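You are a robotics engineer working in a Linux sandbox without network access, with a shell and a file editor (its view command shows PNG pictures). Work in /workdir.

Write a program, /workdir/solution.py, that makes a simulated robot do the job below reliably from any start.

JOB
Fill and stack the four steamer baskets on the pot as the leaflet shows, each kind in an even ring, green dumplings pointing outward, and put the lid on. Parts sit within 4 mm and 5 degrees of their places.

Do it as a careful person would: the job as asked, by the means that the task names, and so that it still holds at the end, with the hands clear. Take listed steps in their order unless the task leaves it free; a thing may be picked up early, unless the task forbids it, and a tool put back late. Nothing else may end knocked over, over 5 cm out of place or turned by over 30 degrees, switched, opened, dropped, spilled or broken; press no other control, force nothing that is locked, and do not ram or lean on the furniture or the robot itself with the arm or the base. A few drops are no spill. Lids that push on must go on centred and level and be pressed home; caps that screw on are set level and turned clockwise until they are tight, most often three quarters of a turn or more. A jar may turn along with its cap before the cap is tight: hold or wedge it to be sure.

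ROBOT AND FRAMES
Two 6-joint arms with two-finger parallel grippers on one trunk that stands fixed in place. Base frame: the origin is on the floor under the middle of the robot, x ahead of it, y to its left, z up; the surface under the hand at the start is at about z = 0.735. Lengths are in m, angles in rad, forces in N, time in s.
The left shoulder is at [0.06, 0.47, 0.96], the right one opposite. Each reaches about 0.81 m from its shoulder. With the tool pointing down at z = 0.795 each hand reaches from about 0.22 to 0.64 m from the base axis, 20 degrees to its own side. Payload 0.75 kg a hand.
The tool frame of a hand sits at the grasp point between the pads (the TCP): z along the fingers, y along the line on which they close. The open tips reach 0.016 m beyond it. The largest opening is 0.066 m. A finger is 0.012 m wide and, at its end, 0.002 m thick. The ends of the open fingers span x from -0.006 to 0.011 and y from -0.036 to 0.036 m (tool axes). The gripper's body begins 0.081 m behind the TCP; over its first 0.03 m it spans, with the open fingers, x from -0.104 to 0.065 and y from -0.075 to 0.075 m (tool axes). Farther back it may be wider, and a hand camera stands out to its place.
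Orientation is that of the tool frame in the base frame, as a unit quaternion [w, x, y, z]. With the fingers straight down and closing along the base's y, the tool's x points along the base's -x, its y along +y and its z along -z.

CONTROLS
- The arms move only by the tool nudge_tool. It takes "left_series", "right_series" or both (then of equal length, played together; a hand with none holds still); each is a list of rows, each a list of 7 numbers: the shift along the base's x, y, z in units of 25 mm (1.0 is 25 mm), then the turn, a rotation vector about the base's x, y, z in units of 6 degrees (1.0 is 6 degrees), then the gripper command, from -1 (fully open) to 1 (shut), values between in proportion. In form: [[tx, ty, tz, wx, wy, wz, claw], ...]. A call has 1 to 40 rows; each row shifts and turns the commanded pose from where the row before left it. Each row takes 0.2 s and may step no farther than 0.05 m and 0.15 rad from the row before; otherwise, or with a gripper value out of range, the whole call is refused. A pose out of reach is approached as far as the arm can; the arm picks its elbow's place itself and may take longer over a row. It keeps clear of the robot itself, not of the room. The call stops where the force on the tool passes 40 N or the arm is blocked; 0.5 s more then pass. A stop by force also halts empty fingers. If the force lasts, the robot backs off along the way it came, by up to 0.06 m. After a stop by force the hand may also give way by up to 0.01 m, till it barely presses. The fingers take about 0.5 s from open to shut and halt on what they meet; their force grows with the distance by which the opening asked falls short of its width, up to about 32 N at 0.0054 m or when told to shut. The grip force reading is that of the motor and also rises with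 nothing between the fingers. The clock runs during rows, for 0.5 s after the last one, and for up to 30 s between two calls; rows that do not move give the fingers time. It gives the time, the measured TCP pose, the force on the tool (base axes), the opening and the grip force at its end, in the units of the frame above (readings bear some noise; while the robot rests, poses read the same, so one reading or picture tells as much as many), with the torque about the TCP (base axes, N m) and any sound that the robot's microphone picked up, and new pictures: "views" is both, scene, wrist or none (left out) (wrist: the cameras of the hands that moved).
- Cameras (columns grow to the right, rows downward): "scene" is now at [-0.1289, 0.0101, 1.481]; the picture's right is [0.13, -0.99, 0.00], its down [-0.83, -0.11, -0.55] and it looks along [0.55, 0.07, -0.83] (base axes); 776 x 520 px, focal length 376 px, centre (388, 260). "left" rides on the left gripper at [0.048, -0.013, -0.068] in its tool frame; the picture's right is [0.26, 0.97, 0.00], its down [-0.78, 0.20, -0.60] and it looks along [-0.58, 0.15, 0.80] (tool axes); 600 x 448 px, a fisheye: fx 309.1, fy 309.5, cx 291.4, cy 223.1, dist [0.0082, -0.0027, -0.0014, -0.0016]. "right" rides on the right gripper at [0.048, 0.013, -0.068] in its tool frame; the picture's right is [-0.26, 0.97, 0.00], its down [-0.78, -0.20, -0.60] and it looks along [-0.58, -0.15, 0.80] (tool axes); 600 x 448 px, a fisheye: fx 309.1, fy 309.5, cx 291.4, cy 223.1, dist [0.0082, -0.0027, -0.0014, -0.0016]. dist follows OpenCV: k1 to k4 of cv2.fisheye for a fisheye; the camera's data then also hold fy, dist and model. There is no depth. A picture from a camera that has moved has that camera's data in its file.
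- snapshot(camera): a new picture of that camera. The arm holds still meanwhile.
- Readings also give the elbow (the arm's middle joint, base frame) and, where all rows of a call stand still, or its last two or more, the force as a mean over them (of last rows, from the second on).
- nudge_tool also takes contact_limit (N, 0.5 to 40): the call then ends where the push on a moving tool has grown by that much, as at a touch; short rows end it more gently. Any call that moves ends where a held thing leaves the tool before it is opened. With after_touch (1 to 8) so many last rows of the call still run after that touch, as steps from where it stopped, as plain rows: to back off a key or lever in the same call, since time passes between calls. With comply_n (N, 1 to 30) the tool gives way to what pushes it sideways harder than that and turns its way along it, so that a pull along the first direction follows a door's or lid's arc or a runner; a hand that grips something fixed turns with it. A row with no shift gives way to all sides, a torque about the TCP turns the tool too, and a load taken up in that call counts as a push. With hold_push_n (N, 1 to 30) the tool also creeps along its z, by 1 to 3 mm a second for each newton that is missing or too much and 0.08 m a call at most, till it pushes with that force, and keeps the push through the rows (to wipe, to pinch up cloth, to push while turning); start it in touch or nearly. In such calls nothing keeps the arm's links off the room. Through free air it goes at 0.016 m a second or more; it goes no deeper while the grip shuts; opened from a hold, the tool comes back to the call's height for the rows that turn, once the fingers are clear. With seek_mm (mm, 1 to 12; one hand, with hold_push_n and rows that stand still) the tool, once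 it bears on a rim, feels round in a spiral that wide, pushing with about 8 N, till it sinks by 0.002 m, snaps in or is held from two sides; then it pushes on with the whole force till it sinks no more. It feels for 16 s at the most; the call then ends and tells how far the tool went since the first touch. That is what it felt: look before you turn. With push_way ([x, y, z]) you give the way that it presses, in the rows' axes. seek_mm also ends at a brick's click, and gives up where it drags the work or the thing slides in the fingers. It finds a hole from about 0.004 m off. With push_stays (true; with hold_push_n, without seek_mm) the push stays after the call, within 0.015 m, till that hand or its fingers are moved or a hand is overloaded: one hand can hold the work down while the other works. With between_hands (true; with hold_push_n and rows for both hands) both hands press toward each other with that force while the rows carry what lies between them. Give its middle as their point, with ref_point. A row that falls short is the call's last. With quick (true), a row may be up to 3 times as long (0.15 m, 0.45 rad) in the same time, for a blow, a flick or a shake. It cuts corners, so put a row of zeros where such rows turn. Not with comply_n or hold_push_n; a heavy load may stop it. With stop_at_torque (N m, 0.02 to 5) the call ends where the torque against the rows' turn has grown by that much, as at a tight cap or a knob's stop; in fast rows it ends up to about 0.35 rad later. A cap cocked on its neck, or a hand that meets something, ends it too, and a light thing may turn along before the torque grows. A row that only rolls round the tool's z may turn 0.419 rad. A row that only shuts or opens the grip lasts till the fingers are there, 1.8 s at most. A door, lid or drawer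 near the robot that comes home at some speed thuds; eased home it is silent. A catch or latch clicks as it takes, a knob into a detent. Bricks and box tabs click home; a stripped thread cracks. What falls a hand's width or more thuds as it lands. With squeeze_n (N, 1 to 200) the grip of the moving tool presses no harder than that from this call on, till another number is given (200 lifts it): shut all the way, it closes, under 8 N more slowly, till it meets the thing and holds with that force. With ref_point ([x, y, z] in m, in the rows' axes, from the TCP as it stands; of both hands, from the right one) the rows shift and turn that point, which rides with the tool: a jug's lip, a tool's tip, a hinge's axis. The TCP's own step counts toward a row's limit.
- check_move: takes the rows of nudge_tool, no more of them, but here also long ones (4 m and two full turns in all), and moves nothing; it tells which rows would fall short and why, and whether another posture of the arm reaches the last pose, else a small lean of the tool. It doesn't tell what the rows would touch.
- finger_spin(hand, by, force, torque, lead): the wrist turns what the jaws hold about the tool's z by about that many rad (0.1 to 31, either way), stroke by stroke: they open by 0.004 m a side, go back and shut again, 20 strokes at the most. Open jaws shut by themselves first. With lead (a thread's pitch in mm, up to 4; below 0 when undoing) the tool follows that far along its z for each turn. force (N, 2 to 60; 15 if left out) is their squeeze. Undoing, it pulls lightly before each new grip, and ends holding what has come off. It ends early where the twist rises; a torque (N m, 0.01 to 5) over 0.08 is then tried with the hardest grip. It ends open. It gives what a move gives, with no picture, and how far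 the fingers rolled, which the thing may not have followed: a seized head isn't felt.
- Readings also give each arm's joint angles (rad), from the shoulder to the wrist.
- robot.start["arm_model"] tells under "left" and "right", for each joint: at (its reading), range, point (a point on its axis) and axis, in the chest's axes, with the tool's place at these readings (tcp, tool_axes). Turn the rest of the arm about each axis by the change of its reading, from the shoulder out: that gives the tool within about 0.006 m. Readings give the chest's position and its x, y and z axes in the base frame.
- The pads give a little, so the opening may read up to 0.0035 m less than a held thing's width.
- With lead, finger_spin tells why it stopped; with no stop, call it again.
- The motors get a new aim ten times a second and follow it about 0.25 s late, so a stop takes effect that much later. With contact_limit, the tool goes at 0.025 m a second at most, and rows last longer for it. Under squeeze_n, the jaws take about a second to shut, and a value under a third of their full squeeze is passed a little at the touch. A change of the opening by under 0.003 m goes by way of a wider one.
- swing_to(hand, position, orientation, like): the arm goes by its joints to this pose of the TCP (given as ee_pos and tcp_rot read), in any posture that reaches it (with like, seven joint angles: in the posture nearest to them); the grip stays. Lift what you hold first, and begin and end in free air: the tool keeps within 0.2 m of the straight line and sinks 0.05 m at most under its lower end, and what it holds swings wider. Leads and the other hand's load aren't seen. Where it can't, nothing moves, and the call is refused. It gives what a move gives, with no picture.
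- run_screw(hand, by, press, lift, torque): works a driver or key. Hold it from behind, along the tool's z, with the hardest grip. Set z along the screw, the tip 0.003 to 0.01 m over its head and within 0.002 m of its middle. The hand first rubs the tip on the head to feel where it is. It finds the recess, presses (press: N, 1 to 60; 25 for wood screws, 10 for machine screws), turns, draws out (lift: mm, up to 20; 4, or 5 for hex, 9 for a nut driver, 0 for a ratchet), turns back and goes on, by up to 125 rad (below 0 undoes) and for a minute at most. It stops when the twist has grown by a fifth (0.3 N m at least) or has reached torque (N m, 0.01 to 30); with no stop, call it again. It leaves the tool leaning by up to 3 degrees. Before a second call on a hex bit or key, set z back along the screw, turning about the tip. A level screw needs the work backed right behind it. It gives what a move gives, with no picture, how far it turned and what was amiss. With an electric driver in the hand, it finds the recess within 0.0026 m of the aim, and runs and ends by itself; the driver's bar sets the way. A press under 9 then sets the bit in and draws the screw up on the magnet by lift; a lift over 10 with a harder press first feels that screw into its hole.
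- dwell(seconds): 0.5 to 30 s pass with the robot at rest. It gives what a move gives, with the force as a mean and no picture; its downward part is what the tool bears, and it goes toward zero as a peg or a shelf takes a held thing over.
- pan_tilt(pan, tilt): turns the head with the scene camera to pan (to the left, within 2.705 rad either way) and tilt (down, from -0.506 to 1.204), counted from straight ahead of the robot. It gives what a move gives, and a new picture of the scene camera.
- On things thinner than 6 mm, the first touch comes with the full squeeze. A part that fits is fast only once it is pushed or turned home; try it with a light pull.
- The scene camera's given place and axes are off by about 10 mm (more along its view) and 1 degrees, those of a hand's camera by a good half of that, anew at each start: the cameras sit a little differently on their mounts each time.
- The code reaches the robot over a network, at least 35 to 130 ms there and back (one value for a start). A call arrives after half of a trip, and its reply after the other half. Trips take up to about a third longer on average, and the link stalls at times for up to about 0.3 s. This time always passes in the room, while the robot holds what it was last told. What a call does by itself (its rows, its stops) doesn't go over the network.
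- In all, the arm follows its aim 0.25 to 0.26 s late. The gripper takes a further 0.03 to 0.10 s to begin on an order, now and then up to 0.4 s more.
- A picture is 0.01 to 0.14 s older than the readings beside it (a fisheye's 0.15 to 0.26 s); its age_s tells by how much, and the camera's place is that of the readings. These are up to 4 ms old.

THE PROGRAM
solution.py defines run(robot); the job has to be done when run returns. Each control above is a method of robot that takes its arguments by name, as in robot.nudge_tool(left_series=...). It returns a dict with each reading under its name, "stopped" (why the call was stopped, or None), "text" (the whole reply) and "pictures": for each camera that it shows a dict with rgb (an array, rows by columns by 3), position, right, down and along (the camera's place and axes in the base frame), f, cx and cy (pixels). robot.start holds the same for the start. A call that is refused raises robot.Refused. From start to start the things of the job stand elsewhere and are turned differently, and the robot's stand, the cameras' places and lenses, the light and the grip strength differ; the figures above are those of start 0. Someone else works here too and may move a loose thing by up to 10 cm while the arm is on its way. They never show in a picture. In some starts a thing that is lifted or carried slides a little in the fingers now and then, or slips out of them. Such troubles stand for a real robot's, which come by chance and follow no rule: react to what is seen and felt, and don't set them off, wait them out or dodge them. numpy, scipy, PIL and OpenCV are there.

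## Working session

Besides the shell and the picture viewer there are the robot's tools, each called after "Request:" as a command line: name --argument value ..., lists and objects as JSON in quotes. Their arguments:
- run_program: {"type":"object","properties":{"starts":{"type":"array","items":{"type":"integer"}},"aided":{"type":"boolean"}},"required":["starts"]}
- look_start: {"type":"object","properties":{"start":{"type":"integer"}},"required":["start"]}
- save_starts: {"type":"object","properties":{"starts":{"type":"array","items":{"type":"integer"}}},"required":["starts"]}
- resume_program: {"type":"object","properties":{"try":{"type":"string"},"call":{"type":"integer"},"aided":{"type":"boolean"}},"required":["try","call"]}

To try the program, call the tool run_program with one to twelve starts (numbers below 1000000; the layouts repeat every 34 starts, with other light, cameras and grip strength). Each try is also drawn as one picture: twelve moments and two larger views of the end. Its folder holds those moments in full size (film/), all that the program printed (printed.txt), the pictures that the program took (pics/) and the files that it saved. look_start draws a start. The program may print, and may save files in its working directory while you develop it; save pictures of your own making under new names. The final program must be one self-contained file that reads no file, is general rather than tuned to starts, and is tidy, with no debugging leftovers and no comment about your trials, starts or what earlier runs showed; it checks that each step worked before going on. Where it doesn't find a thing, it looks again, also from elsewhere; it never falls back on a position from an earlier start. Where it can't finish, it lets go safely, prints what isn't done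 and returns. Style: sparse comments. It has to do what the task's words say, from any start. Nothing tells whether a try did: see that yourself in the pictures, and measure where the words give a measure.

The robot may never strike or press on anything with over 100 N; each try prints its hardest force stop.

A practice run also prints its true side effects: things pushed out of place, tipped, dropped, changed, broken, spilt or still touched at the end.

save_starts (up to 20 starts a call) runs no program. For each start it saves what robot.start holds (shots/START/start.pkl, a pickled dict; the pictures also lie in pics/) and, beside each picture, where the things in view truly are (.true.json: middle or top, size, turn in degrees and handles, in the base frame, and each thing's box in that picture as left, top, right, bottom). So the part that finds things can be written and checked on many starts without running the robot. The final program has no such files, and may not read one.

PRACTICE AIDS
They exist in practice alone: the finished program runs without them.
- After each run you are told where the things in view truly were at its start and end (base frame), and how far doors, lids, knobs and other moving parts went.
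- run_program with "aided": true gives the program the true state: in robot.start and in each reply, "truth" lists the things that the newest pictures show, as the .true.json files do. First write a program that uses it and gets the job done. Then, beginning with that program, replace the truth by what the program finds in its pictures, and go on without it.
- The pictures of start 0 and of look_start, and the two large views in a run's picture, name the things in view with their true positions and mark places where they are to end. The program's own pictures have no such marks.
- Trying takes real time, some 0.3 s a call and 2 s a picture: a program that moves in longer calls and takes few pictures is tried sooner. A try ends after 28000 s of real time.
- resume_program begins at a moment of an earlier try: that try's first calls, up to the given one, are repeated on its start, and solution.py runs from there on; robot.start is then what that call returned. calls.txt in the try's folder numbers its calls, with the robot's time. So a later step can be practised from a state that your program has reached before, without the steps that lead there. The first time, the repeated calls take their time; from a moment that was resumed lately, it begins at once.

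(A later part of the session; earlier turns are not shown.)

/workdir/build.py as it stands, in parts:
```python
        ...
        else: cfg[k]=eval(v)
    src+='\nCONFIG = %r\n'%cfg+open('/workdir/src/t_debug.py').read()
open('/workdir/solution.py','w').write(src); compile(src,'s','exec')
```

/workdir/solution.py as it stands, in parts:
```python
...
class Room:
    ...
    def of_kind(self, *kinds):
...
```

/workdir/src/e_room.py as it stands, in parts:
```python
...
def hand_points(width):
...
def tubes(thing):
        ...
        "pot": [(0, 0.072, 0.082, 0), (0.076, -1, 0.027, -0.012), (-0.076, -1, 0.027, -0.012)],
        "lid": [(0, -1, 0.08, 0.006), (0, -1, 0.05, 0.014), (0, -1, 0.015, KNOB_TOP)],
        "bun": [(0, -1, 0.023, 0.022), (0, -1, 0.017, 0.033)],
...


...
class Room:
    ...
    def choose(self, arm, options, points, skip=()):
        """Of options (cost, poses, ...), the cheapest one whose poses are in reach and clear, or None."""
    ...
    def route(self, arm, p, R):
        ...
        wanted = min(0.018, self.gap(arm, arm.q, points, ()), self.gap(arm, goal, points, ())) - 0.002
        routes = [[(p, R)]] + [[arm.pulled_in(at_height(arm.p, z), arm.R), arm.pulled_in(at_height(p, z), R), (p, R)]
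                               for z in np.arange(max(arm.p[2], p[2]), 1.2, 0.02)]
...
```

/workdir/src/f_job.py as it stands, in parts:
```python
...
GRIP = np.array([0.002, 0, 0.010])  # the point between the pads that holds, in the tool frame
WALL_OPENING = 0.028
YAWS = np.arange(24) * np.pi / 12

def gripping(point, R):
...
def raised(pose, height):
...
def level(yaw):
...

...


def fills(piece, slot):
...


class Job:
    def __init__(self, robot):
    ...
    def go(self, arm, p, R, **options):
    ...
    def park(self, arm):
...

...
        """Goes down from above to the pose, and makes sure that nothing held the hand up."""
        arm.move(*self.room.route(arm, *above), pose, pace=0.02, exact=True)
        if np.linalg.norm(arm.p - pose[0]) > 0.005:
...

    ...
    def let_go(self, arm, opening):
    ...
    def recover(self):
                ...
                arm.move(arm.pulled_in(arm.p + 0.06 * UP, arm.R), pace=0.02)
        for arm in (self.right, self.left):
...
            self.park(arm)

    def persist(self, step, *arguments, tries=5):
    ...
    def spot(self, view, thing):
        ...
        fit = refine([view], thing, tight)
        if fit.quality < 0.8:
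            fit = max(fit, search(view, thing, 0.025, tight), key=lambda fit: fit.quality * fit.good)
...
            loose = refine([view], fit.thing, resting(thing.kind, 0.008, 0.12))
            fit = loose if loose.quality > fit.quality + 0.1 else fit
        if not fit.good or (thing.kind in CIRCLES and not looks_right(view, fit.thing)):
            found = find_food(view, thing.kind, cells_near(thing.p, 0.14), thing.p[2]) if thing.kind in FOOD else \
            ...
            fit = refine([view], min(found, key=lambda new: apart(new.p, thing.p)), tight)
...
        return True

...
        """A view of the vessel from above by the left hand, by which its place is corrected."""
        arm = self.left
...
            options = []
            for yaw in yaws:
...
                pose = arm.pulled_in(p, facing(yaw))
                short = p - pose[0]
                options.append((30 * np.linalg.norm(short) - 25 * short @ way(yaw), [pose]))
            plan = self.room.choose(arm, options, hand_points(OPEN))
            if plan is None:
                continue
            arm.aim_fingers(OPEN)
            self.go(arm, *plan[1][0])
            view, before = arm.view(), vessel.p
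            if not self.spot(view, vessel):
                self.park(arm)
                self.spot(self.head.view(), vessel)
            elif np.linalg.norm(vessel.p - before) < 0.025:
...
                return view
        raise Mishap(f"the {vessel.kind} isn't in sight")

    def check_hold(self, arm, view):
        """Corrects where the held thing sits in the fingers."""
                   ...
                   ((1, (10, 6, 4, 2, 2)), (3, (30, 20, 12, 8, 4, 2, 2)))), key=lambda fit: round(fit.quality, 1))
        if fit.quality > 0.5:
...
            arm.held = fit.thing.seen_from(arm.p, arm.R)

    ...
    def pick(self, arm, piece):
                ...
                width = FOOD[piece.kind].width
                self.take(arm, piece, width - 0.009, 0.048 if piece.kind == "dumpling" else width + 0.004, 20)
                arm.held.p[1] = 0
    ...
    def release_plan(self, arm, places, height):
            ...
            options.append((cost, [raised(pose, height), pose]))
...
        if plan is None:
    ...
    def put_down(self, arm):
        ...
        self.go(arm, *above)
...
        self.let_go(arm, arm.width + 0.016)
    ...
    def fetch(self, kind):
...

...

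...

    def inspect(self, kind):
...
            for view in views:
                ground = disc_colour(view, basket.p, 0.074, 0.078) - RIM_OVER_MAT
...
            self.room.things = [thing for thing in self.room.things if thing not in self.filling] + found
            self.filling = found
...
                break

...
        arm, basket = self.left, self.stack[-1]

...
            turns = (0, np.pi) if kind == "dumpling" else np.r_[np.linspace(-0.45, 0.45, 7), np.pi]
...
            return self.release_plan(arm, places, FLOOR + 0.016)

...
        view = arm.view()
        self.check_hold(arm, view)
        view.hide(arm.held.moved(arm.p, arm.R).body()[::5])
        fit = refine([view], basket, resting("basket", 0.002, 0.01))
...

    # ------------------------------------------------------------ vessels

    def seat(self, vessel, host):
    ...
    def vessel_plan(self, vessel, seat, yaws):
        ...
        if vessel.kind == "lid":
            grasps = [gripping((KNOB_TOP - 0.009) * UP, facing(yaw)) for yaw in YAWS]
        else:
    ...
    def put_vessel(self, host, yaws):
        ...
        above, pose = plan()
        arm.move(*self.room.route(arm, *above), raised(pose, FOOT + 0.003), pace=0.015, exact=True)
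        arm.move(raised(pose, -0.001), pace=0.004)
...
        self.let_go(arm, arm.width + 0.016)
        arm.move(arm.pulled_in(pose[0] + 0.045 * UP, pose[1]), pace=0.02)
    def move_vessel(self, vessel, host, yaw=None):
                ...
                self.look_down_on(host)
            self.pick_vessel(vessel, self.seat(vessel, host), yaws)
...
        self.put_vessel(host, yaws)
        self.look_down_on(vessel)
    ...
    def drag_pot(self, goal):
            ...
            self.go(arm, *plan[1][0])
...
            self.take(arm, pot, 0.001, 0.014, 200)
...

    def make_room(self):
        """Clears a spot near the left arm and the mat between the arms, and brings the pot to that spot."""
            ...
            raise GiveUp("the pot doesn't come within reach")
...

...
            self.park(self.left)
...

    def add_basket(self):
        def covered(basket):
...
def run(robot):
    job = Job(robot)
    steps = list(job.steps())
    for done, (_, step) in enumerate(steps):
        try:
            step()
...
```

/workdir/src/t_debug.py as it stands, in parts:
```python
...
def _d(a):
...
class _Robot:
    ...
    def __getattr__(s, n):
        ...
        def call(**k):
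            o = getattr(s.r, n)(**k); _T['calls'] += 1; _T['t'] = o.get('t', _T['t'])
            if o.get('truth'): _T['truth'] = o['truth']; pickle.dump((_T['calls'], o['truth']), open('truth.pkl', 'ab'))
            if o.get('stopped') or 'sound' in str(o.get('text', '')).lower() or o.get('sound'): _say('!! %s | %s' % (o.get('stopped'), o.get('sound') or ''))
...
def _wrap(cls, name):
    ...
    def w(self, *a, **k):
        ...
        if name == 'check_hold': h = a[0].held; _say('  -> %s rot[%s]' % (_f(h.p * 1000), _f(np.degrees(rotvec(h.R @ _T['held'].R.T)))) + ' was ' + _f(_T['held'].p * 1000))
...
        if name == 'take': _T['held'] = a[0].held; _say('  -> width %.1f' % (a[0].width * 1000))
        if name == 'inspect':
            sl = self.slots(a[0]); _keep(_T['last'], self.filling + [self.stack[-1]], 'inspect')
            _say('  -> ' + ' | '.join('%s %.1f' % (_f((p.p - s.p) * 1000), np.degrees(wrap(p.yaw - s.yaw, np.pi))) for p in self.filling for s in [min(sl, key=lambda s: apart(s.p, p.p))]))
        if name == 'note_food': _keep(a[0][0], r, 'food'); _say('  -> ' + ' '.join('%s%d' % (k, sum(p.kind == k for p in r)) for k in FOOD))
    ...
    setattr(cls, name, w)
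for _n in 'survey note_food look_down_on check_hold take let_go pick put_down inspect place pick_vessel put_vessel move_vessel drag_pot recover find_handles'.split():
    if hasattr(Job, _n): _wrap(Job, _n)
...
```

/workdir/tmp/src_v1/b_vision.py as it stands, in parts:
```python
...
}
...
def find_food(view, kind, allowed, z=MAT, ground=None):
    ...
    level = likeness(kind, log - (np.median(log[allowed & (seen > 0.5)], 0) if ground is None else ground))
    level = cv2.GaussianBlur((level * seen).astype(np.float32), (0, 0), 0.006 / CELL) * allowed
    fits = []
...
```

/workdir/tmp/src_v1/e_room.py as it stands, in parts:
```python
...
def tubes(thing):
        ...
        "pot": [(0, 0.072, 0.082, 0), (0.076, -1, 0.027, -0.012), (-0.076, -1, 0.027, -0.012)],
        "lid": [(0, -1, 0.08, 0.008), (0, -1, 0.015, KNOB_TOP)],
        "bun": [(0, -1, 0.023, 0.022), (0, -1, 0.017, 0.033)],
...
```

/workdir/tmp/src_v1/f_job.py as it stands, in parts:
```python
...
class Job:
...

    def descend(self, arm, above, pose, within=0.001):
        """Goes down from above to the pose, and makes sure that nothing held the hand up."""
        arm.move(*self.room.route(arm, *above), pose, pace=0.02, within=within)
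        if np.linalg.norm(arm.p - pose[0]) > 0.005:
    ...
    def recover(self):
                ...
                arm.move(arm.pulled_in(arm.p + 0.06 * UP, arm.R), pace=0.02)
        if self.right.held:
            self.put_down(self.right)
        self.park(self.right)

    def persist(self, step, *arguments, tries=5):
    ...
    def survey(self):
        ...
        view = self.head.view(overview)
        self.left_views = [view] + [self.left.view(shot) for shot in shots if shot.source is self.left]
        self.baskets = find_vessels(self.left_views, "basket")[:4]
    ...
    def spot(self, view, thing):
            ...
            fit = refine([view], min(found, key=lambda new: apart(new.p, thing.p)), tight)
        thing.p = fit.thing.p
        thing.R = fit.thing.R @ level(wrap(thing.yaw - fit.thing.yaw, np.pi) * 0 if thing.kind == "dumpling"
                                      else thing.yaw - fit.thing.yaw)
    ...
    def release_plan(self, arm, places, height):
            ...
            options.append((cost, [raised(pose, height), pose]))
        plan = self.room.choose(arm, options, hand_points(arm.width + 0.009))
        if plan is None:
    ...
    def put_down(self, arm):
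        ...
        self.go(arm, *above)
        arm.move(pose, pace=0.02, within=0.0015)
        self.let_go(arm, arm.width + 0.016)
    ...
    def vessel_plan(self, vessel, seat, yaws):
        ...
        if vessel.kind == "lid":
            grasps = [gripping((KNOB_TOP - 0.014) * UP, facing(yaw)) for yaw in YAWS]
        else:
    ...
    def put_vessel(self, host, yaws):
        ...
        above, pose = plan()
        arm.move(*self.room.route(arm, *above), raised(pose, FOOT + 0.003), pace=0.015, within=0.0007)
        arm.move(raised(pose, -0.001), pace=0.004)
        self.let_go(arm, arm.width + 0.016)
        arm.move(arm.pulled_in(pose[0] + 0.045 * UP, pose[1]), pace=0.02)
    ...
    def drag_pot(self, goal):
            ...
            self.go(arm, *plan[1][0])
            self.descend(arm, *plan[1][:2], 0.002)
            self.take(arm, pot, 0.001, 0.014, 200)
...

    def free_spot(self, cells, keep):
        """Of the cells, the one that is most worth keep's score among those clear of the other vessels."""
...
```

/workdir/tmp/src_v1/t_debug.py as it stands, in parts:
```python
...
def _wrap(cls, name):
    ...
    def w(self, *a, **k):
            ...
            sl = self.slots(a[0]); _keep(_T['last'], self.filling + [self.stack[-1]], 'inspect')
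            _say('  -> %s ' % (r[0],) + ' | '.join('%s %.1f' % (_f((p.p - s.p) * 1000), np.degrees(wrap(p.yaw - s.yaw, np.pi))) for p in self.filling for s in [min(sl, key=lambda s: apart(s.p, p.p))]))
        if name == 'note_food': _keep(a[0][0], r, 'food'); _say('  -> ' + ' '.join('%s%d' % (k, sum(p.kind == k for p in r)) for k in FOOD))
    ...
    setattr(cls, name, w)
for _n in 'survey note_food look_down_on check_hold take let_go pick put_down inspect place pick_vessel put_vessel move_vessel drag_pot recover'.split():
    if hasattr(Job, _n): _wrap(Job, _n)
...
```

View /workdir/tmp/a.png

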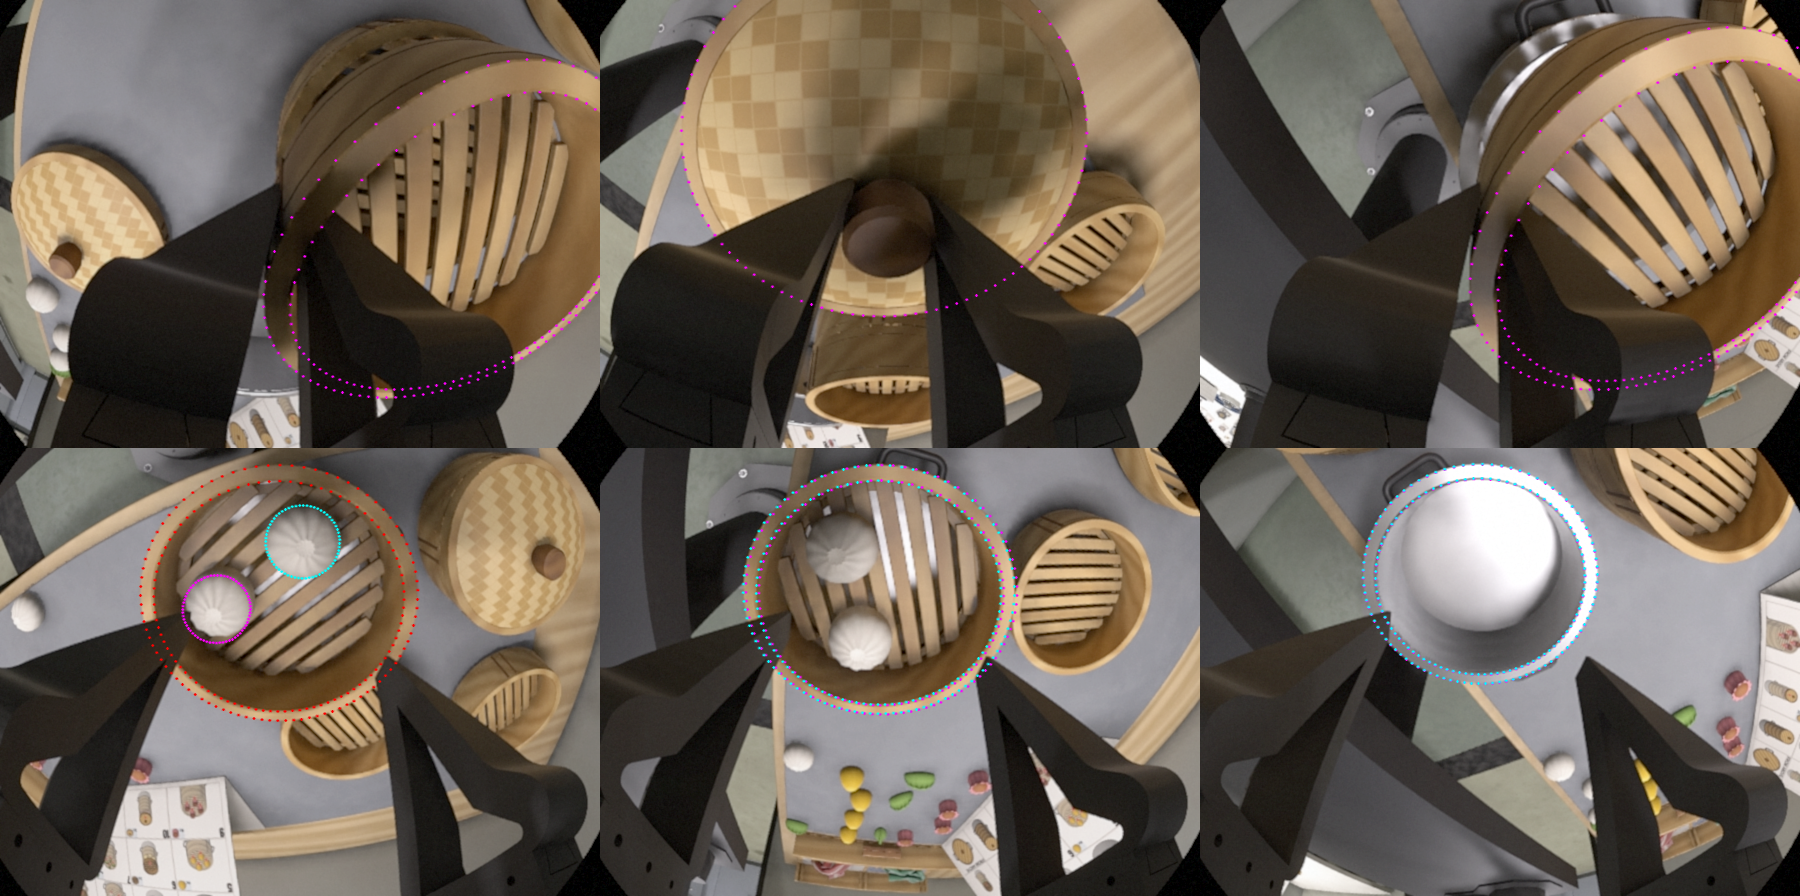

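```bash
cd /workdir; cp -r src tmp/src_v1; python3 - <<'E'
s=open('src/f_job.py').read()
def rep(a,b,n=1):
    global s
    assert s.count(a)>=1,a
    s=s.replace(a,b) if n==0 else s.replace(a,b,n)
def between(a,b,new):
    global s
    i=s.index(a); j=s.index(b,i); s=s[:i]+new+s[j:]
rep('def descend(self, arm, above, pose, within=0.001):','def descend(self, arm, above, pose):')
rep('pace=0.02, within=within)','pace=0.02, exact=True)')
rep('''        if self.right.held:
            self.put_down(self.right)
        self.park(self.right)
''','''        for arm in (self.right, self.left):
            if arm.held and arm.held.kind in FOOD:
                self.put_down(arm)
            self.park(arm)
''')
rep('self.left_views','views',0)
between('        if fit.quality < 0.8:\n            loose','        if not fit.good or','''        if fit.quality < (0.8 if thing.kind in CIRCLES else 0.55):
            loose = refine([view], fit.thing, resting(thing.kind, 0.008, 0.12))
            fit = loose if loose.quality > fit.quality + 0.1 else fit
''')
between('        thing.p = fit.thing.p\n','    def look_down_on','''        keep = 0 if thing.kind == "dumpling" else thing.yaw - fit.thing.yaw
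        thing.p, thing.R = fit.thing.p, fit.thing.R @ level(keep)
        return True

''')
between('    def look_down_on','    def check_hold','''    def look_down_on(self, vessel, yaws=YAWS, shift=-0.02):
        """A view of the vessel from above by the left hand, by which its place is corrected."""
        arm = self.left
        for height in (0.09, 0.09, 0.16, 0.09):
            options = []
            for yaw in yaws:
                p = vessel.p + shift * way(yaw) + height * UP
                pose = arm.pulled_in(p, facing(yaw))
                short = p - pose[0]
                options.append((30 * np.linalg.norm(short) - 25 * short @ way(yaw), [pose]))
            plan = self.room.choose(arm, options, hand_points(OPEN))
            if plan is None:
                continue
            arm.aim_fingers(OPEN)
            self.go(arm, *plan[1][0])
            view, before = arm.view(), vessel.p
            if not self.spot(view, vessel):
                self.park(arm)
                self.spot(self.head.view(), vessel)
            elif np.linalg.norm(vessel.p - before) < 0.025:
                if not self.filling:
                    turn_by_slats(view, vessel)
                return view
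        raise Mishap(f"the {vessel.kind} isn't in sight")

''')
rep('''        if fit.quality > 0.5:
            arm.held = fit''','''        if fit.quality > 0.5:
            turn_by_slats(view, fit.thing)
            arm.held = fit''')
rep('''class Job:''','''def turn_by_slats(view, thing):
    if thing.kind == "basket":
        yaw, clearness = slat_angle(view, thing)
        if clearness > 0.7:
            thing.R = thing.R @ level(wrap(yaw - thing.yaw, np.pi))


def fills(piece, slot):
    askew = abs(wrap(piece.yaw - slot.yaw, np.pi)) * (piece.kind == "dumpling")
    return apart(piece.p, slot.p) < 0.0025 and askew < 0.055


class Job:''')
rep('''        plan = self.room.choose(arm, options, hand_points(arm.width + 0.009))''','''        plan = self.room.choose(arm, options, np.vstack([hand_points(arm.width + 0.009), held.body()[::3]]))''')
rep('arm.move(pose, pace=0.02, within=0.0015)','arm.move(pose, pace=0.02)')
between('    def inspect','    # ------------------------------------------------------------ vessels','''    def empty_slots(self, kind):
        return [slot for slot in self.slots(kind) if not any(fills(piece, slot) for piece in self.filling)]

    def strays(self, kind):
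        return [piece for piece in self.filling if not any(fills(piece, slot) for slot in self.slots(kind))]

    def inspect(self, kind):
        """Notes what is in the top basket; what seems amiss is looked at from a second side."""
        basket, expected, views = self.stack[-1], len(self.filling), []
        for _ in range(2):
            side = bearing(self.left.R[:, 1]) - np.pi / 2
            yaws = [yaw for yaw in YAWS if not views or np.cos(yaw - side) < 0]
            views.append(self.look_down_on(basket, yaws))
            floor, tight, fits = basket.p[2] - FLOOR, resting(kind, 0.0007), []
            for view in views:
                ground = disc_colour(view, basket.p, 0.074, 0.078) - RIM_OVER_MAT
                for piece in find_food(view, kind, cells_near(basket.p, 0.07), floor, ground) + self.filling:
                    guess = Thing(kind, at_height(piece.p, floor), level(piece.yaw))
                    fits.append(refine(views, search(view, guess, 0.008, tight).thing, tight, (3, 2, 2)))
            found = distinct([fit for fit in fits if fit.good], 0.022)
            self.room.things = [thing for thing in self.room.things if thing not in self.filling] + found
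            self.filling = found
            if len(found) == expected and not self.strays(kind):
                break

    def place(self, kind):
        arm, basket = self.left, self.stack[-1]

        def plan(slots):
            here = arm.held.moved(arm.p, arm.R).p
            turns = (0, np.pi) if kind == "dumpling" else np.r_[np.linspace(-0.45, 0.45, 7), np.pi]
            places = [(min(abs(off), 0.5) + 20 * apart(slot.p, here), slot.p, slot.yaw + np.pi + off)
                      for slot in slots for off in turns]
            return self.release_plan(arm, places, FLOOR + 0.016)

        self.go(arm, *plan(self.empty_slots(kind))[0])
        view = arm.view()
        self.check_hold(arm, view)
        view.hide(arm.held.moved(arm.p, arm.R).body()[::5])
        fit = refine([view], basket, resting("basket", 0.002, 0.01))
        if fit.quality < 0.4 or apart(fit.thing.p, basket.p) > 0.006:
            raise Mishap("the basket isn't where it was")
        basket.p = (basket.p + fit.thing.p) / 2
        above, pose = plan(self.empty_slots(kind))
        self.descend(arm, above, pose)
        self.let_go(arm, arm.width + 0.009)
        self.filling.append(arm.load)
        arm.move(above, pace=0.02)

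    def add_piece(self, kind):
        """Puts one more piece in its place; True if the ring is complete."""
        self.inspect(kind)
        if not self.empty_slots(kind):
            return True
        if self.strays(kind):
            self.pick(self.left, self.strays(kind)[0])
        else:
            self.fetch(kind)
        self.place(kind)
        return False

    def fill(self, kind):
        if not any(self.persist(self.add_piece, kind) for _ in range(FOOD[kind].count + 9)):
            raise GiveUp(f"the {kind}s don't sit in their places")

''')
rep('gripping((KNOB_TOP - 0.014) * UP','gripping((KNOB_TOP - 0.009) * UP')
rep('''pace=0.015, within=0.0007)
        arm.move(raised(pose, -0.001), pace=0.004)
''','''pace=0.015, exact=True)
        arm.move(raised(pose, -0.001), pace=0.004)
        if arm.p[2] > pose[0][2] + 0.004:
            raise Mishap(f"the {vessel.kind} doesn't go home")
''')
rep('''            self.pick_vessel(vessel, self.seat(vessel, host), yaws)
''','''            self.pick_vessel(vessel, self.seat(vessel, host), yaws)
        elif isinstance(host, Thing):
            before = host.p
            if self.spot(self.head.view(), host) and apart(host.p, before) < 0.005:
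                host.p = before
''')
rep('self.descend(arm, *plan[1][:2], 0.002)','self.descend(arm, *plan[1][:2])')
between('    def free_spot','    def make_room','')
between('        yaw, clearness = handle_angle(self.look','    def add_basket','''        self.persist(self.find_handles)

    def find_handles(self):
        """The baskets and the rings are set square to the pot's handles."""
        yaws = self.pot.yaw + np.r_[-0.3, 0, 0.3, np.pi - 0.3, np.pi, np.pi + 0.3]
        yaw, clearness = handle_angle(self.look_down_on(self.pot, yaws, 0.07), self.pot)
        if clearness < 0.35:
            self.park(self.left)
            yaw, clearness = handle_angle(self.head.view(), self.pot)
        if clearness > 0.35:
            self.pot.R = level(yaw)
        self.pot.R = level(wrap(self.pot.yaw + np.pi / 2, np.pi) - np.pi / 2)

''')
open('src/f_job.py','w').write(s)
s=open('src/e_room.py').read()
rep('"lid": [(0, -1, 0.08, 0.008), (0, -1, 0.015, KNOB_TOP)]','"lid": [(0, -1, 0.08, 0.006), (0, -1, 0.05, 0.014), (0, -1, 0.015, KNOB_TOP)]')
rep('''        routes = [[(p, R)]] + [[arm.pulled_in''','''        routes = [[(p, R)]] + [[arm.pulled_in''')
open('src/e_room.py','w').write(s)
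s=open('src/t_debug.py').read()
rep("_say('  -> %s ' % (r[0],) + ' | '","_say('  -> ' + ' | '")
rep("drag_pot recover'","drag_pot recover find_handles'")
rep("        if name == 'take':","        if name == 'find_handles': _say('  -> ' + _d(self.pot) + ' %.2f' % handle_angle(_T['last'], self.pot)[1])\n        if name == 'take':")
open('src/t_debug.py','w').write(s)
E
grep -n "within" src/f_job.py src/c_arm.py | head; python3 build.py
```

```text
src/f_job.py:575:            raise GiveUp("the pot doesn't come within reach")
src/f_job.py:622:        yield "bringing the pot within reach", self.make_room
```

Request:
run_program --starts '[0,4,20]' --aided true

```text
start 0: the program ran to its end; ended at 571 s after 332 calls; force stops 0; side effects: st corn0 broken; st corn1 broken; st corn2 broken; st corn3 broken; picture: runs/015_start0/film.png
truly, at the start (base frame, m): steamer pot middle [0.542, 0.025, 0.784], turned -90.0 degrees; bamboo steamer basket middle [0.378, 0.387, 0.774], turned -90.0 degrees; frozen white bun middle [0.31, -0.122, 0.763], turned -3.0 degrees; frozen white bun middle [0.34, -0.215, 0.763], turned -9.0 degrees; frozen white bun middle [0.318, -0.324, 0.763], turned -83.0 degrees; bamboo steamer basket middle [0.378, 0.207, 0.774], turned -53.0 degrees; frozen yellow corn cone middle [0.395, -0.153, 0.764], turned -81.0 degrees; frozen yellow corn cone middle [0.42, -0.215, 0.764], turned -2.0 degrees; frozen yellow corn cone middle [0.42, -0.295, 0.764], turned -9.0 degrees; frozen yellow corn cone middle [0.42, -0.375, 0.764], turned -3.0 degrees; bamboo steamer basket middle [0.604, 0.42, 0.774], turned -166.0 degrees; frozen green dumpling middle [0.5, -0.135, 0.761], turned 8.0 degrees; frozen green dumpling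 middle [0.489, -0.206, 0.761], turned -126.0 degrees; frozen green dumpling middle [0.309, -0.383, 0.761], turned -13.0 degrees; frozen green dumpling middle [0.488, -0.368, 0.761], turned 101.0 degrees; bamboo steamer basket middle [0.556, 0.207, 0.774], turned 21.0 degrees
truly, at the end (base frame, m): steamer pot middle [0.367, 0.181, 0.784], turned -90.0 degrees; bamboo steamer basket middle [0.379, 0.387, 0.774], turned -90.0 degrees; frozen white bun middle [0.405, 0.182, 0.843], turned 142.0 degrees; frozen white bun middle [0.349, 0.148, 0.843], turned 22.0 degrees; bamboo steamer basket middle [0.367, 0.181, 0.842], turned -90.0 degrees; frozen yellow corn cone middle [0.367, 0.141, 0.892], turned 103.0 degrees; frozen yellow corn cone middle [-8.55, -0.653, -59.983], turned -3.0 degrees; frozen yellow corn cone middle [-8.55, 0.347, -59.983], turned -10.0 degrees; frozen yellow corn cone middle [-8.55, 1.347, -59.983], turned -2.0 degrees; bamboo steamer basket middle [0.604, 0.42, 0.774], turned -166.0 degrees; frozen green dumpling middle [0.5, -0.135, 0.761], turned 8.0 degrees; frozen green dumpling middle [0.489, -0.206, 0.761], turned -126.0 degrees; frozen green dumpling middle [0.309, -0.383, 0.761], turned -13.0 degrees; frozen green dumpling middle [0.488, -0.368, 0.761], turned 101.0 degrees; bamboo steamer basket middle [0.367, 0.181, 0.89], turned -90.0 degrees; frozen pink rice purse middle [0.595, -0.118, 0.762], turned -138.0 degrees
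add_piece: the right hand missed the cone
add_piece: the right hand missed the cone
add_piece: the right hand missed the cone
FAILED at the cones error("OpenCV(4.12.0) /io/opencv/modules/imgproc/src/smooth.dispatch.cpp:293: error: (-215:Assertion failed) ksize.width > 0 && ksize.width % 2 == 1 && ksize.height > 0 && ksize.height % 2 == 1 in function 'createGaussianKernels'\n")

start 4: the program ran to its end; ended at 695 s after 394 calls; force stops 0; side effects: st corn0 broken; st corn1 broken; st corn2 broken; st corn3 broken; picture: runs/015_start4/film.png
truly, at the start (base frame, m): steamer pot middle [0.594, 0.078, 0.784], turned -90.0 degrees; bamboo steamer basket middle [0.428, 0.439, 0.774], turned -90.0 degrees; frozen white bun middle [0.393, -0.083, 0.763], turned 0.0 degrees; frozen white bun middle [0.409, -0.331, 0.763], turned 79.0 degrees; frozen white bun middle [0.393, -0.243, 0.763], turned -5.0 degrees; bamboo steamer basket middle [0.429, 0.259, 0.774], turned -53.0 degrees; frozen yellow corn cone middle [0.363, -0.152, 0.764], turned -41.0 degrees; frozen yellow corn cone middle [0.473, -0.163, 0.764], turned -2.0 degrees; frozen yellow corn cone middle [0.473, -0.243, 0.764], turned -9.0 degrees; frozen yellow corn cone middle [0.474, -0.323, 0.764], turned -2.0 degrees; bamboo steamer basket middle [0.606, 0.44, 0.774], turned -16.0 degrees; frozen green dumpling middle [0.583, -0.072, 0.761], turned 97.0 degrees; frozen green dumpling middle [0.547, -0.14, 0.761], turned -29.0 degrees; frozen green dumpling middle [0.559, -0.221, 0.761], turned 145.0 degrees; frozen green dumpling middle [0.554, -0.322, 0.761], turned -8.0 degrees; bamboo steamer basket middle [0.607, 0.26, 0.774], turned 21.0 degrees
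truly, at the end (base frame, m): steamer pot middle [0.42, 0.231, 0.784], turned -89.0 degrees; bamboo steamer basket middle [0.429, 0.441, 0.774], turned -90.0 degrees; frozen white bun middle [0.401, 0.198, 0.843], turned -10.0 degrees; frozen white bun middle [0.458, 0.234, 0.843], turned -76.0 degrees; bamboo steamer basket middle [0.419, 0.232, 0.842], turned -88.0 degrees; frozen yellow corn cone middle [-8.5, -1.6, -59.983], turned -41.0 degrees; frozen yellow corn cone middle [0.422, 0.189, 0.892], turned -180.0 degrees; frozen yellow corn cone middle [-8.5, 0.401, -59.983], turned -10.0 degrees; frozen yellow corn cone middle [-8.5, 1.401, -59.983], turned -3.0 degrees; bamboo steamer basket middle [0.606, 0.44, 0.774], turned -16.0 degrees; frozen green dumpling middle [0.583, -0.072, 0.761], turned 97.0 degrees; frozen green dumpling middle [0.547, -0.14, 0.761], turned -29.0 degrees; frozen green dumpling middle [0.559, -0.221, 0.761], turned 145.0 degrees; frozen green dumpling middle [0.554, -0.322, 0.761], turned -8.0 degrees; bamboo steamer basket middle [0.419, 0.231, 0.89], turned -88.0 degrees; frozen pink rice purse middle [0.633, -0.082, 0.762], turned 2.0 degrees
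add_piece: the bun isn't where it was
add_piece: the right hand missed the cone
add_piece: the right hand missed the cone
add_piece: the right hand missed the cone
add_piece: the right hand can't get at the cone
add_piece: the right hand can't get at the cone
FAILED at the cones error("OpenCV(4.12.0) /io/opencv/modules/imgproc/src/smooth.dispatch.cpp:293: error: (-215:Assertion failed) ksize.width > 0 && ksize.width % 2 == 1 && ksize.height > 0 && ksize.height % 2 == 1 in function 'createGaussianKernels'\n")

start 20: the program ran to its end; ended at 556 s after 304 calls; force stops 0; side effects: st corn0 broken; st corn1 broken; st corn2 broken; st corn3 broken; picture: runs/015_start20/film.png
truly, at the start (base frame, m): steamer pot middle [0.592, 0.175, 0.784], turned -90.0 degrees; bamboo steamer basket middle [0.424, 0.578, 0.774], turned 4.0 degrees; frozen white bun middle [0.361, 0.034, 0.763], turned -31.0 degrees; frozen white bun middle [0.347, -0.222, 0.763], turned -50.0 degrees; frozen white bun middle [0.39, -0.145, 0.763], turned -5.0 degrees; bamboo steamer basket middle [0.428, 0.357, 0.774], turned -53.0 degrees; frozen yellow corn cone middle [0.47, 0.015, 0.764], turned 8.0 degrees; frozen yellow corn cone middle [0.47, -0.065, 0.764], turned -3.0 degrees; frozen yellow corn cone middle [0.47, -0.145, 0.764], turned -9.0 degrees; frozen yellow corn cone middle [0.47, -0.225, 0.764], turned -3.0 degrees; bamboo steamer basket middle [0.679, 0.578, 0.774], turned -89.0 degrees; frozen green dumpling middle [0.55, 0.015, 0.761], turned 8.0 degrees; frozen green dumpling middle [0.354, -0.089, 0.761], turned -170.0 degrees; frozen green dumpling middle [0.563, -0.163, 0.761], turned 180.0 degrees; frozen green dumpling middle [0.629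, -0.002, 0.761], turned 42.0 degrees; bamboo steamer basket middle [0.606, 0.357, 0.774], turned 21.0 degrees
truly, at the end (base frame, m): steamer pot middle [0.424, 0.353, 0.784], turned -91.0 degrees; bamboo steamer basket middle [0.425, 0.578, 0.774], turned 5.0 degrees; frozen white bun middle [0.403, 0.321, 0.843], turned -64.0 degrees; frozen white bun middle [0.463, 0.35, 0.843], turned 113.0 degrees; bamboo steamer basket middle [0.424, 0.352, 0.842], turned -93.0 degrees; frozen yellow corn cone middle [0.423, 0.311, 0.892], turned 169.0 degrees; frozen yellow corn cone middle [-8.5, -0.5, -59.983], turned -2.0 degrees; frozen yellow corn cone middle [-8.5, 0.5, -59.983], turned -9.0 degrees; frozen yellow corn cone middle [-8.5, 1.5, -59.983], turned -2.0 degrees; bamboo steamer basket middle [0.679, 0.578, 0.774], turned -89.0 degrees; frozen green dumpling middle [0.55, 0.015, 0.761], turned 8.0 degrees; frozen green dumpling middle [0.354, -0.089, 0.761], turned -170.0 degrees; frozen green dumpling middle [0.563, -0.163, 0.761], turned 179.0 degrees; frozen green dumpling middle [0.629, -0.002, 0.761], turned 42.0 degrees; bamboo steamer basket middle [0.424, 0.352, 0.89], turned -93.0 degrees; frozen pink rice purse middle [0.569, -0.076, 0.762], turned 12.0 degrees
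add_piece: the right hand missed the cone
add_piece: the right hand missed the cone
add_piece: the right hand missed the cone
FAILED at the cones error("OpenCV(4.12.0) /io/opencv/modules/imgproc/src/smooth.dispatch.cpp:293: error: (-215:Assertion failed) ksize.width > 0 && ksize.width % 2 == 1 && ksize.height > 0 && ksize.height % 2 == 1 in function 'createGaussianKernels'\n")
```

```bash
cd /workdir; sed -n '/==== 5/,$p' runs/015_start0/trace.txt | cut -c1-135 | sed 's/q4,5,6//' | head -62; cat runs/015_start0/printed.txt | head
```

```text
   401 c235 ==== 5 the cones
   401 c235 inspect cone
   401 c235   look_down_on basket(360.2 184.1 917.3 y-89.4 t0.4) [24]
   402 c236     mv l n1 to 355.1 164.8 1007.3 err[-0.0 0.3 0.9] rot0.0 F[-5 5 -2] w66.0 [-0.0 1.4 2.1] calls1
   402 c237     fit v237 basket q0.84 s0.88 d[0.2 -0.2 -0.1] t0.4
   402 c237     -> basket(360.4 183.8 917.2 y-89.5 t0.4)
   402 c237   -> 
   402 c238 note_food [v238]
   402 c238   -> bun0 cone4 dumpling4 purse4
   402 c238 pick r cone(413.9 -371.0 746.9 y0.0 t0.0)
   406 c239   mv r n1 to 415.4 -369.5 822.9 err[-1.2 2.1 3.7] rot0.5 F[-5 -0 2] w58.0 [-0.0 0.8 -0.5] calls1
   406 c240   fit v240 cone q1.00 s1.00 d[1.5 -0.6 0.4] t0.0
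   411 c244   mv r n2 to 416.8 -370.2 767.3 err[0.0 -0.5 -0.4] rot0.4 F[-1 -1 -2] w58.0 [-0.0 0.7 -0.5] calls4
   411 c244   take r cone(415.4 -371.6 747.3 y45.0 t0.0) 0.029 0.042 20
   414 c246     EXC Mishap('the right hand missed the cone')
   414 c246   EXC Mishap('the right hand missed the cone')
   414 c246 recover 
   417 c248   mv l n1 to 356.3 164.2 1069.1 err[-0.3 0.7 -0.8] rot0.3 F[-4 5 -3] w66.0 [-0.0 1.6 2.1] calls1
   420 c250   mv r n1 to 417.0 -370.0 827.1 err[-0.5 -1.7 0.1] rot0.5 F[0 -0 -4] w42.6 [-0.0 0.8 -0.5] calls1
   423 c251   mv r n1 to 330.0 -480.0 1100.0 err[-2.4 0.6 1.9] rot0.7 F[0 -0 -2] w42.6 [-0.0 1.7 0.0] calls1
   428 c252   mv l n1 to 330.0 560.0 1100.0 err[-0.5 0.4 1.9] rot0.2 F[-4 -1 -2] w66.0 [-0.0 1.6 -0.3] calls1
   428 c252 inspect cone
   428 c252   look_down_on basket(360.4 183.8 917.2 y-89.5 t0.4) [24]
   432 c253     mv l n1 to 350.4 201.1 1007.2 err[1.0 0.7 -1.8] rot0.3 F[-5 4 -0] w66.0 [-0.0 1.4 -0.3] calls1
   432 c254     fit v254 basket q0.95 s0.87 d[-0.0 -0.2 -0.2] t0.2
   432 c254     -> basket(360.4 183.6 916.9 y-89.4 t0.2)
   432 c254   -> 
   432 c255 note_food [v255]
   432 c255   -> bun0 cone3 dumpling4 purse4
   432 c255 pick r cone(413.6 -290.7 746.9 y0.0 t0.0)
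   436 c256   mv r n1 to 415.3 -289.7 822.9 err[1.2 -0.8 -2.1] rot0.6 F[-4 -3 2] w58.7 [-0.0 0.9 -0.0] calls1
   436 c257   fit v257 cone q1.00 s1.00 d[1.6 -1.3 0.5] t0.0
   439 c259   mv r n2 to 416.9 -291.0 767.4 err[-0.5 -0.4 -1.1] rot0.4 F[-2 -2 4] w58.7 [-0.0 0.7 -0.0] calls2
   439 c259   take r cone(415.1 -292.0 747.4 y30.0 t0.0) 0.029 0.042 20
   443 c261     EXC Mishap('the right hand missed the cone')
   443 c261   EXC Mishap('the right hand missed the cone')
   443 c261 recover 
   446 c263   mv l n1 to 352.6 200.3 1066.4 err[-0.0 -0.1 -5.1] rot0.8 F[-2 2 -4] w66.0 [-0.0 1.6 -0.3] calls1
   448 c265   mv r n1 to 418.3 -290.0 826.8 err[0.1 0.4 -1.4] rot0.3 F[-0 0 -4] w42.1 [-0.0 0.9 -0.0] calls1
   452 c266   mv r n1 to 330.0 -480.0 1100.0 err[-1.5 -1.1 4.5] rot0.8 F[0 -0 -3] w42.1 [-0.0 1.7 -0.0] calls1
   455 c267   mv l n1 to 330.0 560.0 1100.0 err[-1.4 1.7 1.8] rot0.4 F[-4 -2 -4] w66.0 [-0.0 1.6 -0.3] calls1
   455 c267 inspect cone
   455 c267   look_down_on basket(360.4 183.6 916.9 y-89.4 t0.2) [24]
   459 c268     mv l n1 to 350.4 200.9 1006.9 err[-0.8 -2.2 -0.5] rot0.4 F[-4 4 -1] w66.0 [-0.0 1.4 -0.3] calls1
   459 c269     fit v269 basket q0.95 s0.87 d[0.1 -0.3 0.2] t0.1
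   459 c269     -> basket(360.5 183.3 917.1 y-89.6 t0.1)
   459 c269   -> 
   459 c270 note_food [v270]
   459 c270   -> bun0 cone2 dumpling4 purse4
   459 c270 pick r cone(413.1 -210.7 747.0 y0.0 t0.0)
   463 c271   mv r n1 to 414.1 -209.0 823.0 err[0.8 -0.4 -4.3] rot0.5 F[-4 -3 1] w58.0 [-0.0 1.0 -0.4] calls1
   463 c272   fit v272 cone q0.98 s1.00 d[1.2 -1.5 0.2] t0.0
   468 c275   mv r n2 to 416.1 -211.2 767.2 err[-0.1 0.5 -1.0] rot0.6 F[-0 -1 -1] w58.0 [-0.0 0.8 0.1] calls3
   468 c275   take r cone(414.3 -212.2 747.2 y30.0 t0.0) 0.029 0.042 20
   472 c277     EXC Mishap('the right hand missed the cone')
   472 c277   EXC Mishap('the right hand missed the cone')
   472 c277 recover 
   475 c279   mv l n1 to 350.7 197.2 1067.1 err[-0.3 0.2 -5.9] rot0.9 F[-1 2 -4] w66.0 [-0.0 1.6 -0.3] calls1
   478 c281   mv r n1 to 418.3 -210.0 827.4 err[-0.3 0.3 -1.3] rot0.6 F[0 0 -4] w42.6 [-0.0 1.0 0.2] calls1
   481 c282   mv r n1 to 330.0 -480.0 1100.0 err[-1.8 -0.5 4.1] rot1.0 F[1 1 -2] w42.6 [-0.0 1.7 -0.0] calls1
   485 c283   mv l n1 to 330.0 560.0 1100.0 err[-0.8 4.3 7.0] rot0.7 F[-4 -2 -4] w66.0 [-0.0 1.7 -0.4] calls1
   485 c283 inspect cone
add_piece: the right hand missed the cone
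add_piece: the right hand missed the cone
add_piece: the right hand missed the cone
FAILED at the cones error("OpenCV(4.12.0) /io/opencv/modules/imgproc/src/smooth.dispatch.cpp:293: error: (-215:Assertion failed) ksize.width > 0 && ksize.width % 2 == 1 && ksize.height > 0 && ksize.height % 2 == 1 in function 'createGaussianKernels'\n")
```

View /workdir/runs/015_start0/film.png

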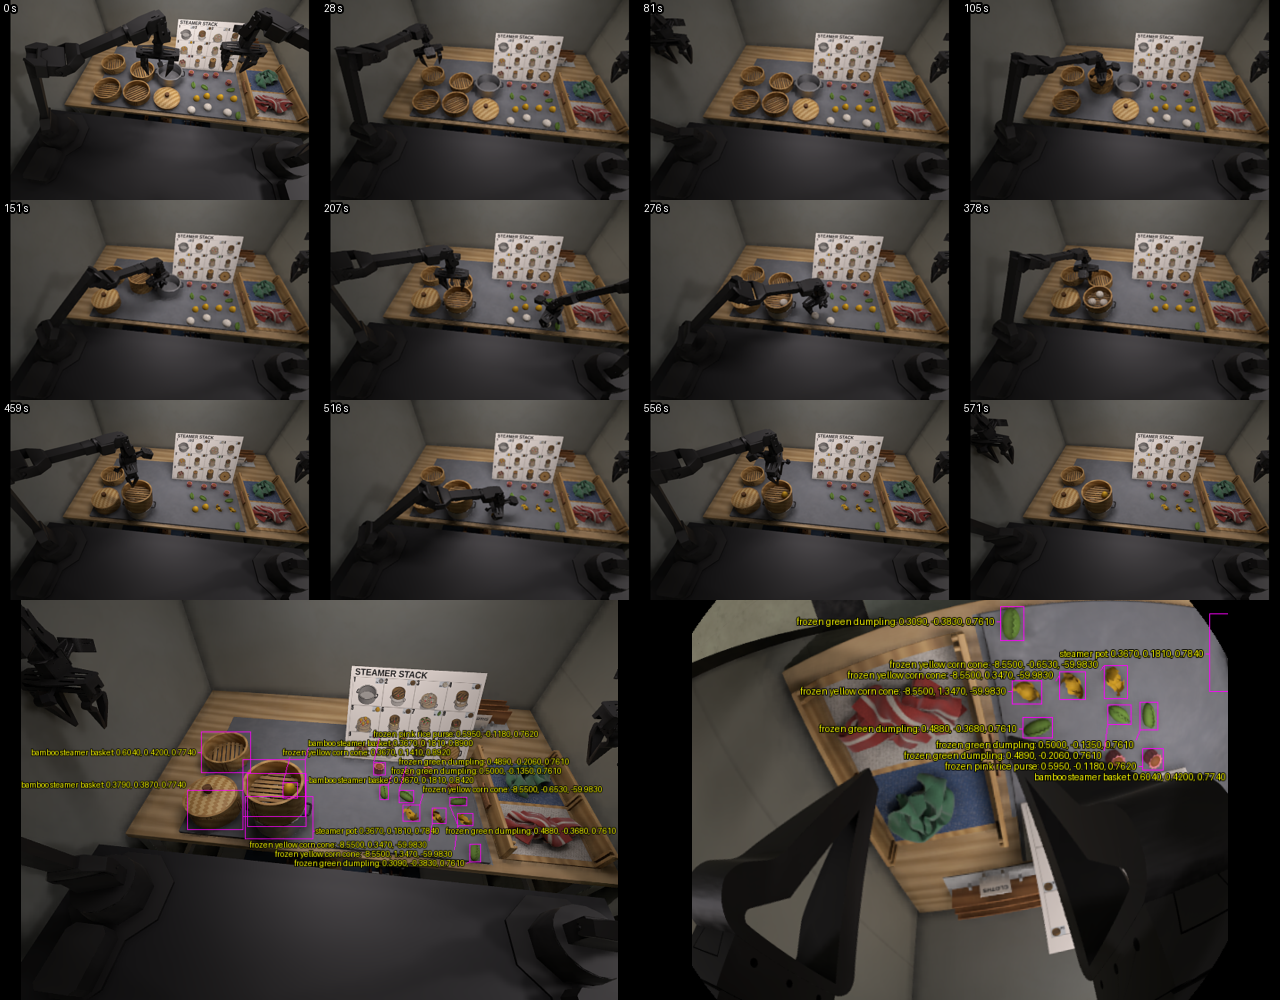

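```bash
cd /workdir; python3 - <<'E'
s=open('src/f_job.py').read()
s=s.replace('else width + 0.004, 20)','else width + 0.004, SQUEEZE)').replace('WALL_OPENING = 0.028','WALL_OPENING = 0.028\nSQUEEZE = 5  # N; the food is brittle')
open('src/f_job.py','w').write(s)
s=open('src/b_vision.py').read()
s=s.replace("level = cv2.GaussianBlur((level * seen).astype","level = cv2.GaussianBlur(np.nan_to_num(level * seen).astype")
open('src/b_vision.py','w').write(s)
s=open('src/t_debug.py').read()
s=s.replace("_T['t'] = o.get('t', _T['t'])\n","_T['t'] = o.get('t', _T['t']); _T['reply'] = o\n",1)
s=s.replace("_say('  -> width %.1f' % (a[0].width * 1000))","_say('  -> width %.1f force %.1f' % (a[0].width * 1000, _T['reply'][a[0].side + '_grip_force']))")
s=s.replace("    steps = list(job.steps())\n","    steps = list(job.steps())\n    if cfg.get('exp'): return experiment(job)\n")
open('src/t_debug.py','w').write(s)
E
python3 build.py resume=015_start0:1 exp=1; cat >> solution.py <<'E'
def experiment(job):
    global SQUEEZE
    for kind,forces in (('cone',(4,7,10,14)),('dumpling',(7,10,14,20)),('purse',(7,10,14,20))):
        for piece,F in zip(sorted(job.room.of_kind(kind),key=lambda t:-t.p[1]),forces):
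            SQUEEZE=F; arm=job.right
            try:
                job.pick(arm,piece); w=arm.width; g=_T['reply']['right_grip_force']
                v=arm.view(); job.check_hold(arm,v)
                p=piece.p; above,pose=job.release_plan(arm,[(0,p,piece.yaw)],0.03); arm.move(above,pose,pace=0.02); job.let_go(arm,arm.width+0.016); arm.move(above)
                print(kind,F,(p*1000).round()[:2],round(w*1000,1),g)
            except Mishap as e: print(kind,F,e); arm.move(arm.pulled_in(arm.p+0.06*UP,arm.R))
E
```

```text
try 015_start0 call 32
```

Request:
resume_program --try "015_start0" --call 32 --aided true

```text
start 0: the program ran to its end; ended at 285 s after 139 calls; force stops 1, the hardest at 42 N; side effects: st corn0 broken; st corn1 broken; st corn2 broken; st corn3 broken; picture: runs/016_start0/film.png
truly, at the start (base frame, m): steamer pot middle [0.542, 0.025, 0.784], turned -90.0 degrees; bamboo steamer basket middle [0.378, 0.387, 0.774], turned -90.0 degrees; frozen white bun middle [0.31, -0.122, 0.763], turned -3.0 degrees; frozen white bun middle [0.34, -0.215, 0.763], turned -9.0 degrees; frozen white bun middle [0.318, -0.324, 0.763], turned -83.0 degrees; bamboo steamer basket middle [0.378, 0.207, 0.774], turned -53.0 degrees; frozen yellow corn cone middle [0.395, -0.153, 0.764], turned -81.0 degrees; frozen yellow corn cone middle [0.42, -0.215, 0.764], turned -2.0 degrees; frozen yellow corn cone middle [0.42, -0.295, 0.764], turned -9.0 degrees; frozen yellow corn cone middle [0.42, -0.375, 0.764], turned -3.0 degrees; bamboo steamer basket middle [0.604, 0.42, 0.774], turned -166.0 degrees; frozen green dumpling middle [0.5, -0.135, 0.761], turned 8.0 degrees; frozen green dumpling middle [0.489, -0.206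, 0.761], turned -126.0 degrees; frozen green dumpling middle [0.309, -0.383, 0.761], turned -13.0 degrees; frozen green dumpling middle [0.488, -0.368, 0.761], turned 101.0 degrees; bamboo steamer basket middle [0.556, 0.207, 0.774], turned 21.0 degrees
truly, at the end (base frame, m): steamer pot middle [0.542, 0.025, 0.784], turned -90.0 degrees; bamboo steamer basket middle [0.378, 0.387, 0.774], turned -90.0 degrees; frozen white bun middle [0.31, -0.122, 0.763], turned -3.0 degrees; frozen white bun middle [0.34, -0.215, 0.763], turned -9.0 degrees; frozen white bun middle [0.318, -0.324, 0.763], turned -83.0 degrees; bamboo steamer basket middle [0.378, 0.207, 0.774], turned -53.0 degrees; frozen yellow corn cone middle [-8.549, -1.653, -59.983], turned -81.0 degrees; frozen yellow corn cone middle [-8.55, -0.653, -59.983], turned -3.0 degrees; frozen yellow corn cone middle [-8.55, 0.347, -59.983], turned -9.0 degrees; frozen yellow corn cone middle [0.419, -0.374, 0.764], turned -3.0 degrees; bamboo steamer basket middle [0.604, 0.42, 0.774], turned -166.0 degrees; frozen green dumpling middle [0.501, -0.137, 0.761], turned 8.0 degrees; frozen green dumpling middle [0.492, -0.205, 0.761], turned -126.0 degrees; frozen green dumpling middle [0.308, -0.383, 0.761], turned -14.0 degrees; frozen green dumpling middle [0.493, -0.367, 0.761], turned 101.0 degrees; bamboo steamer basket middle [0.556, 0.207, 0.774], turned 21.0 degrees
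cone 4 [ 389. -150.] 36.4 4.7
cone 7 the right hand missed the cone
cone 10 the right hand missed the cone
cone 14 [ 414. -372.] 37.6 12.1
dumpling 7 [ 494. -131.] 26.2 4.9
dumpling 10 [ 484. -203.] 26.0 9.5
dumpling 14 [ 483. -365.] 26.0 12.2
dumpling 20 [ 304. -382.] 25.8 19.0
purse 7 [ 590. -113.] 31.9 8.2
purse 10 [ 576. -210.] 32.3 9.2
purse 14 [ 592. -277.] 31.5 12.8
purse 20 [ 535. -353.] 31.6 17.7
```

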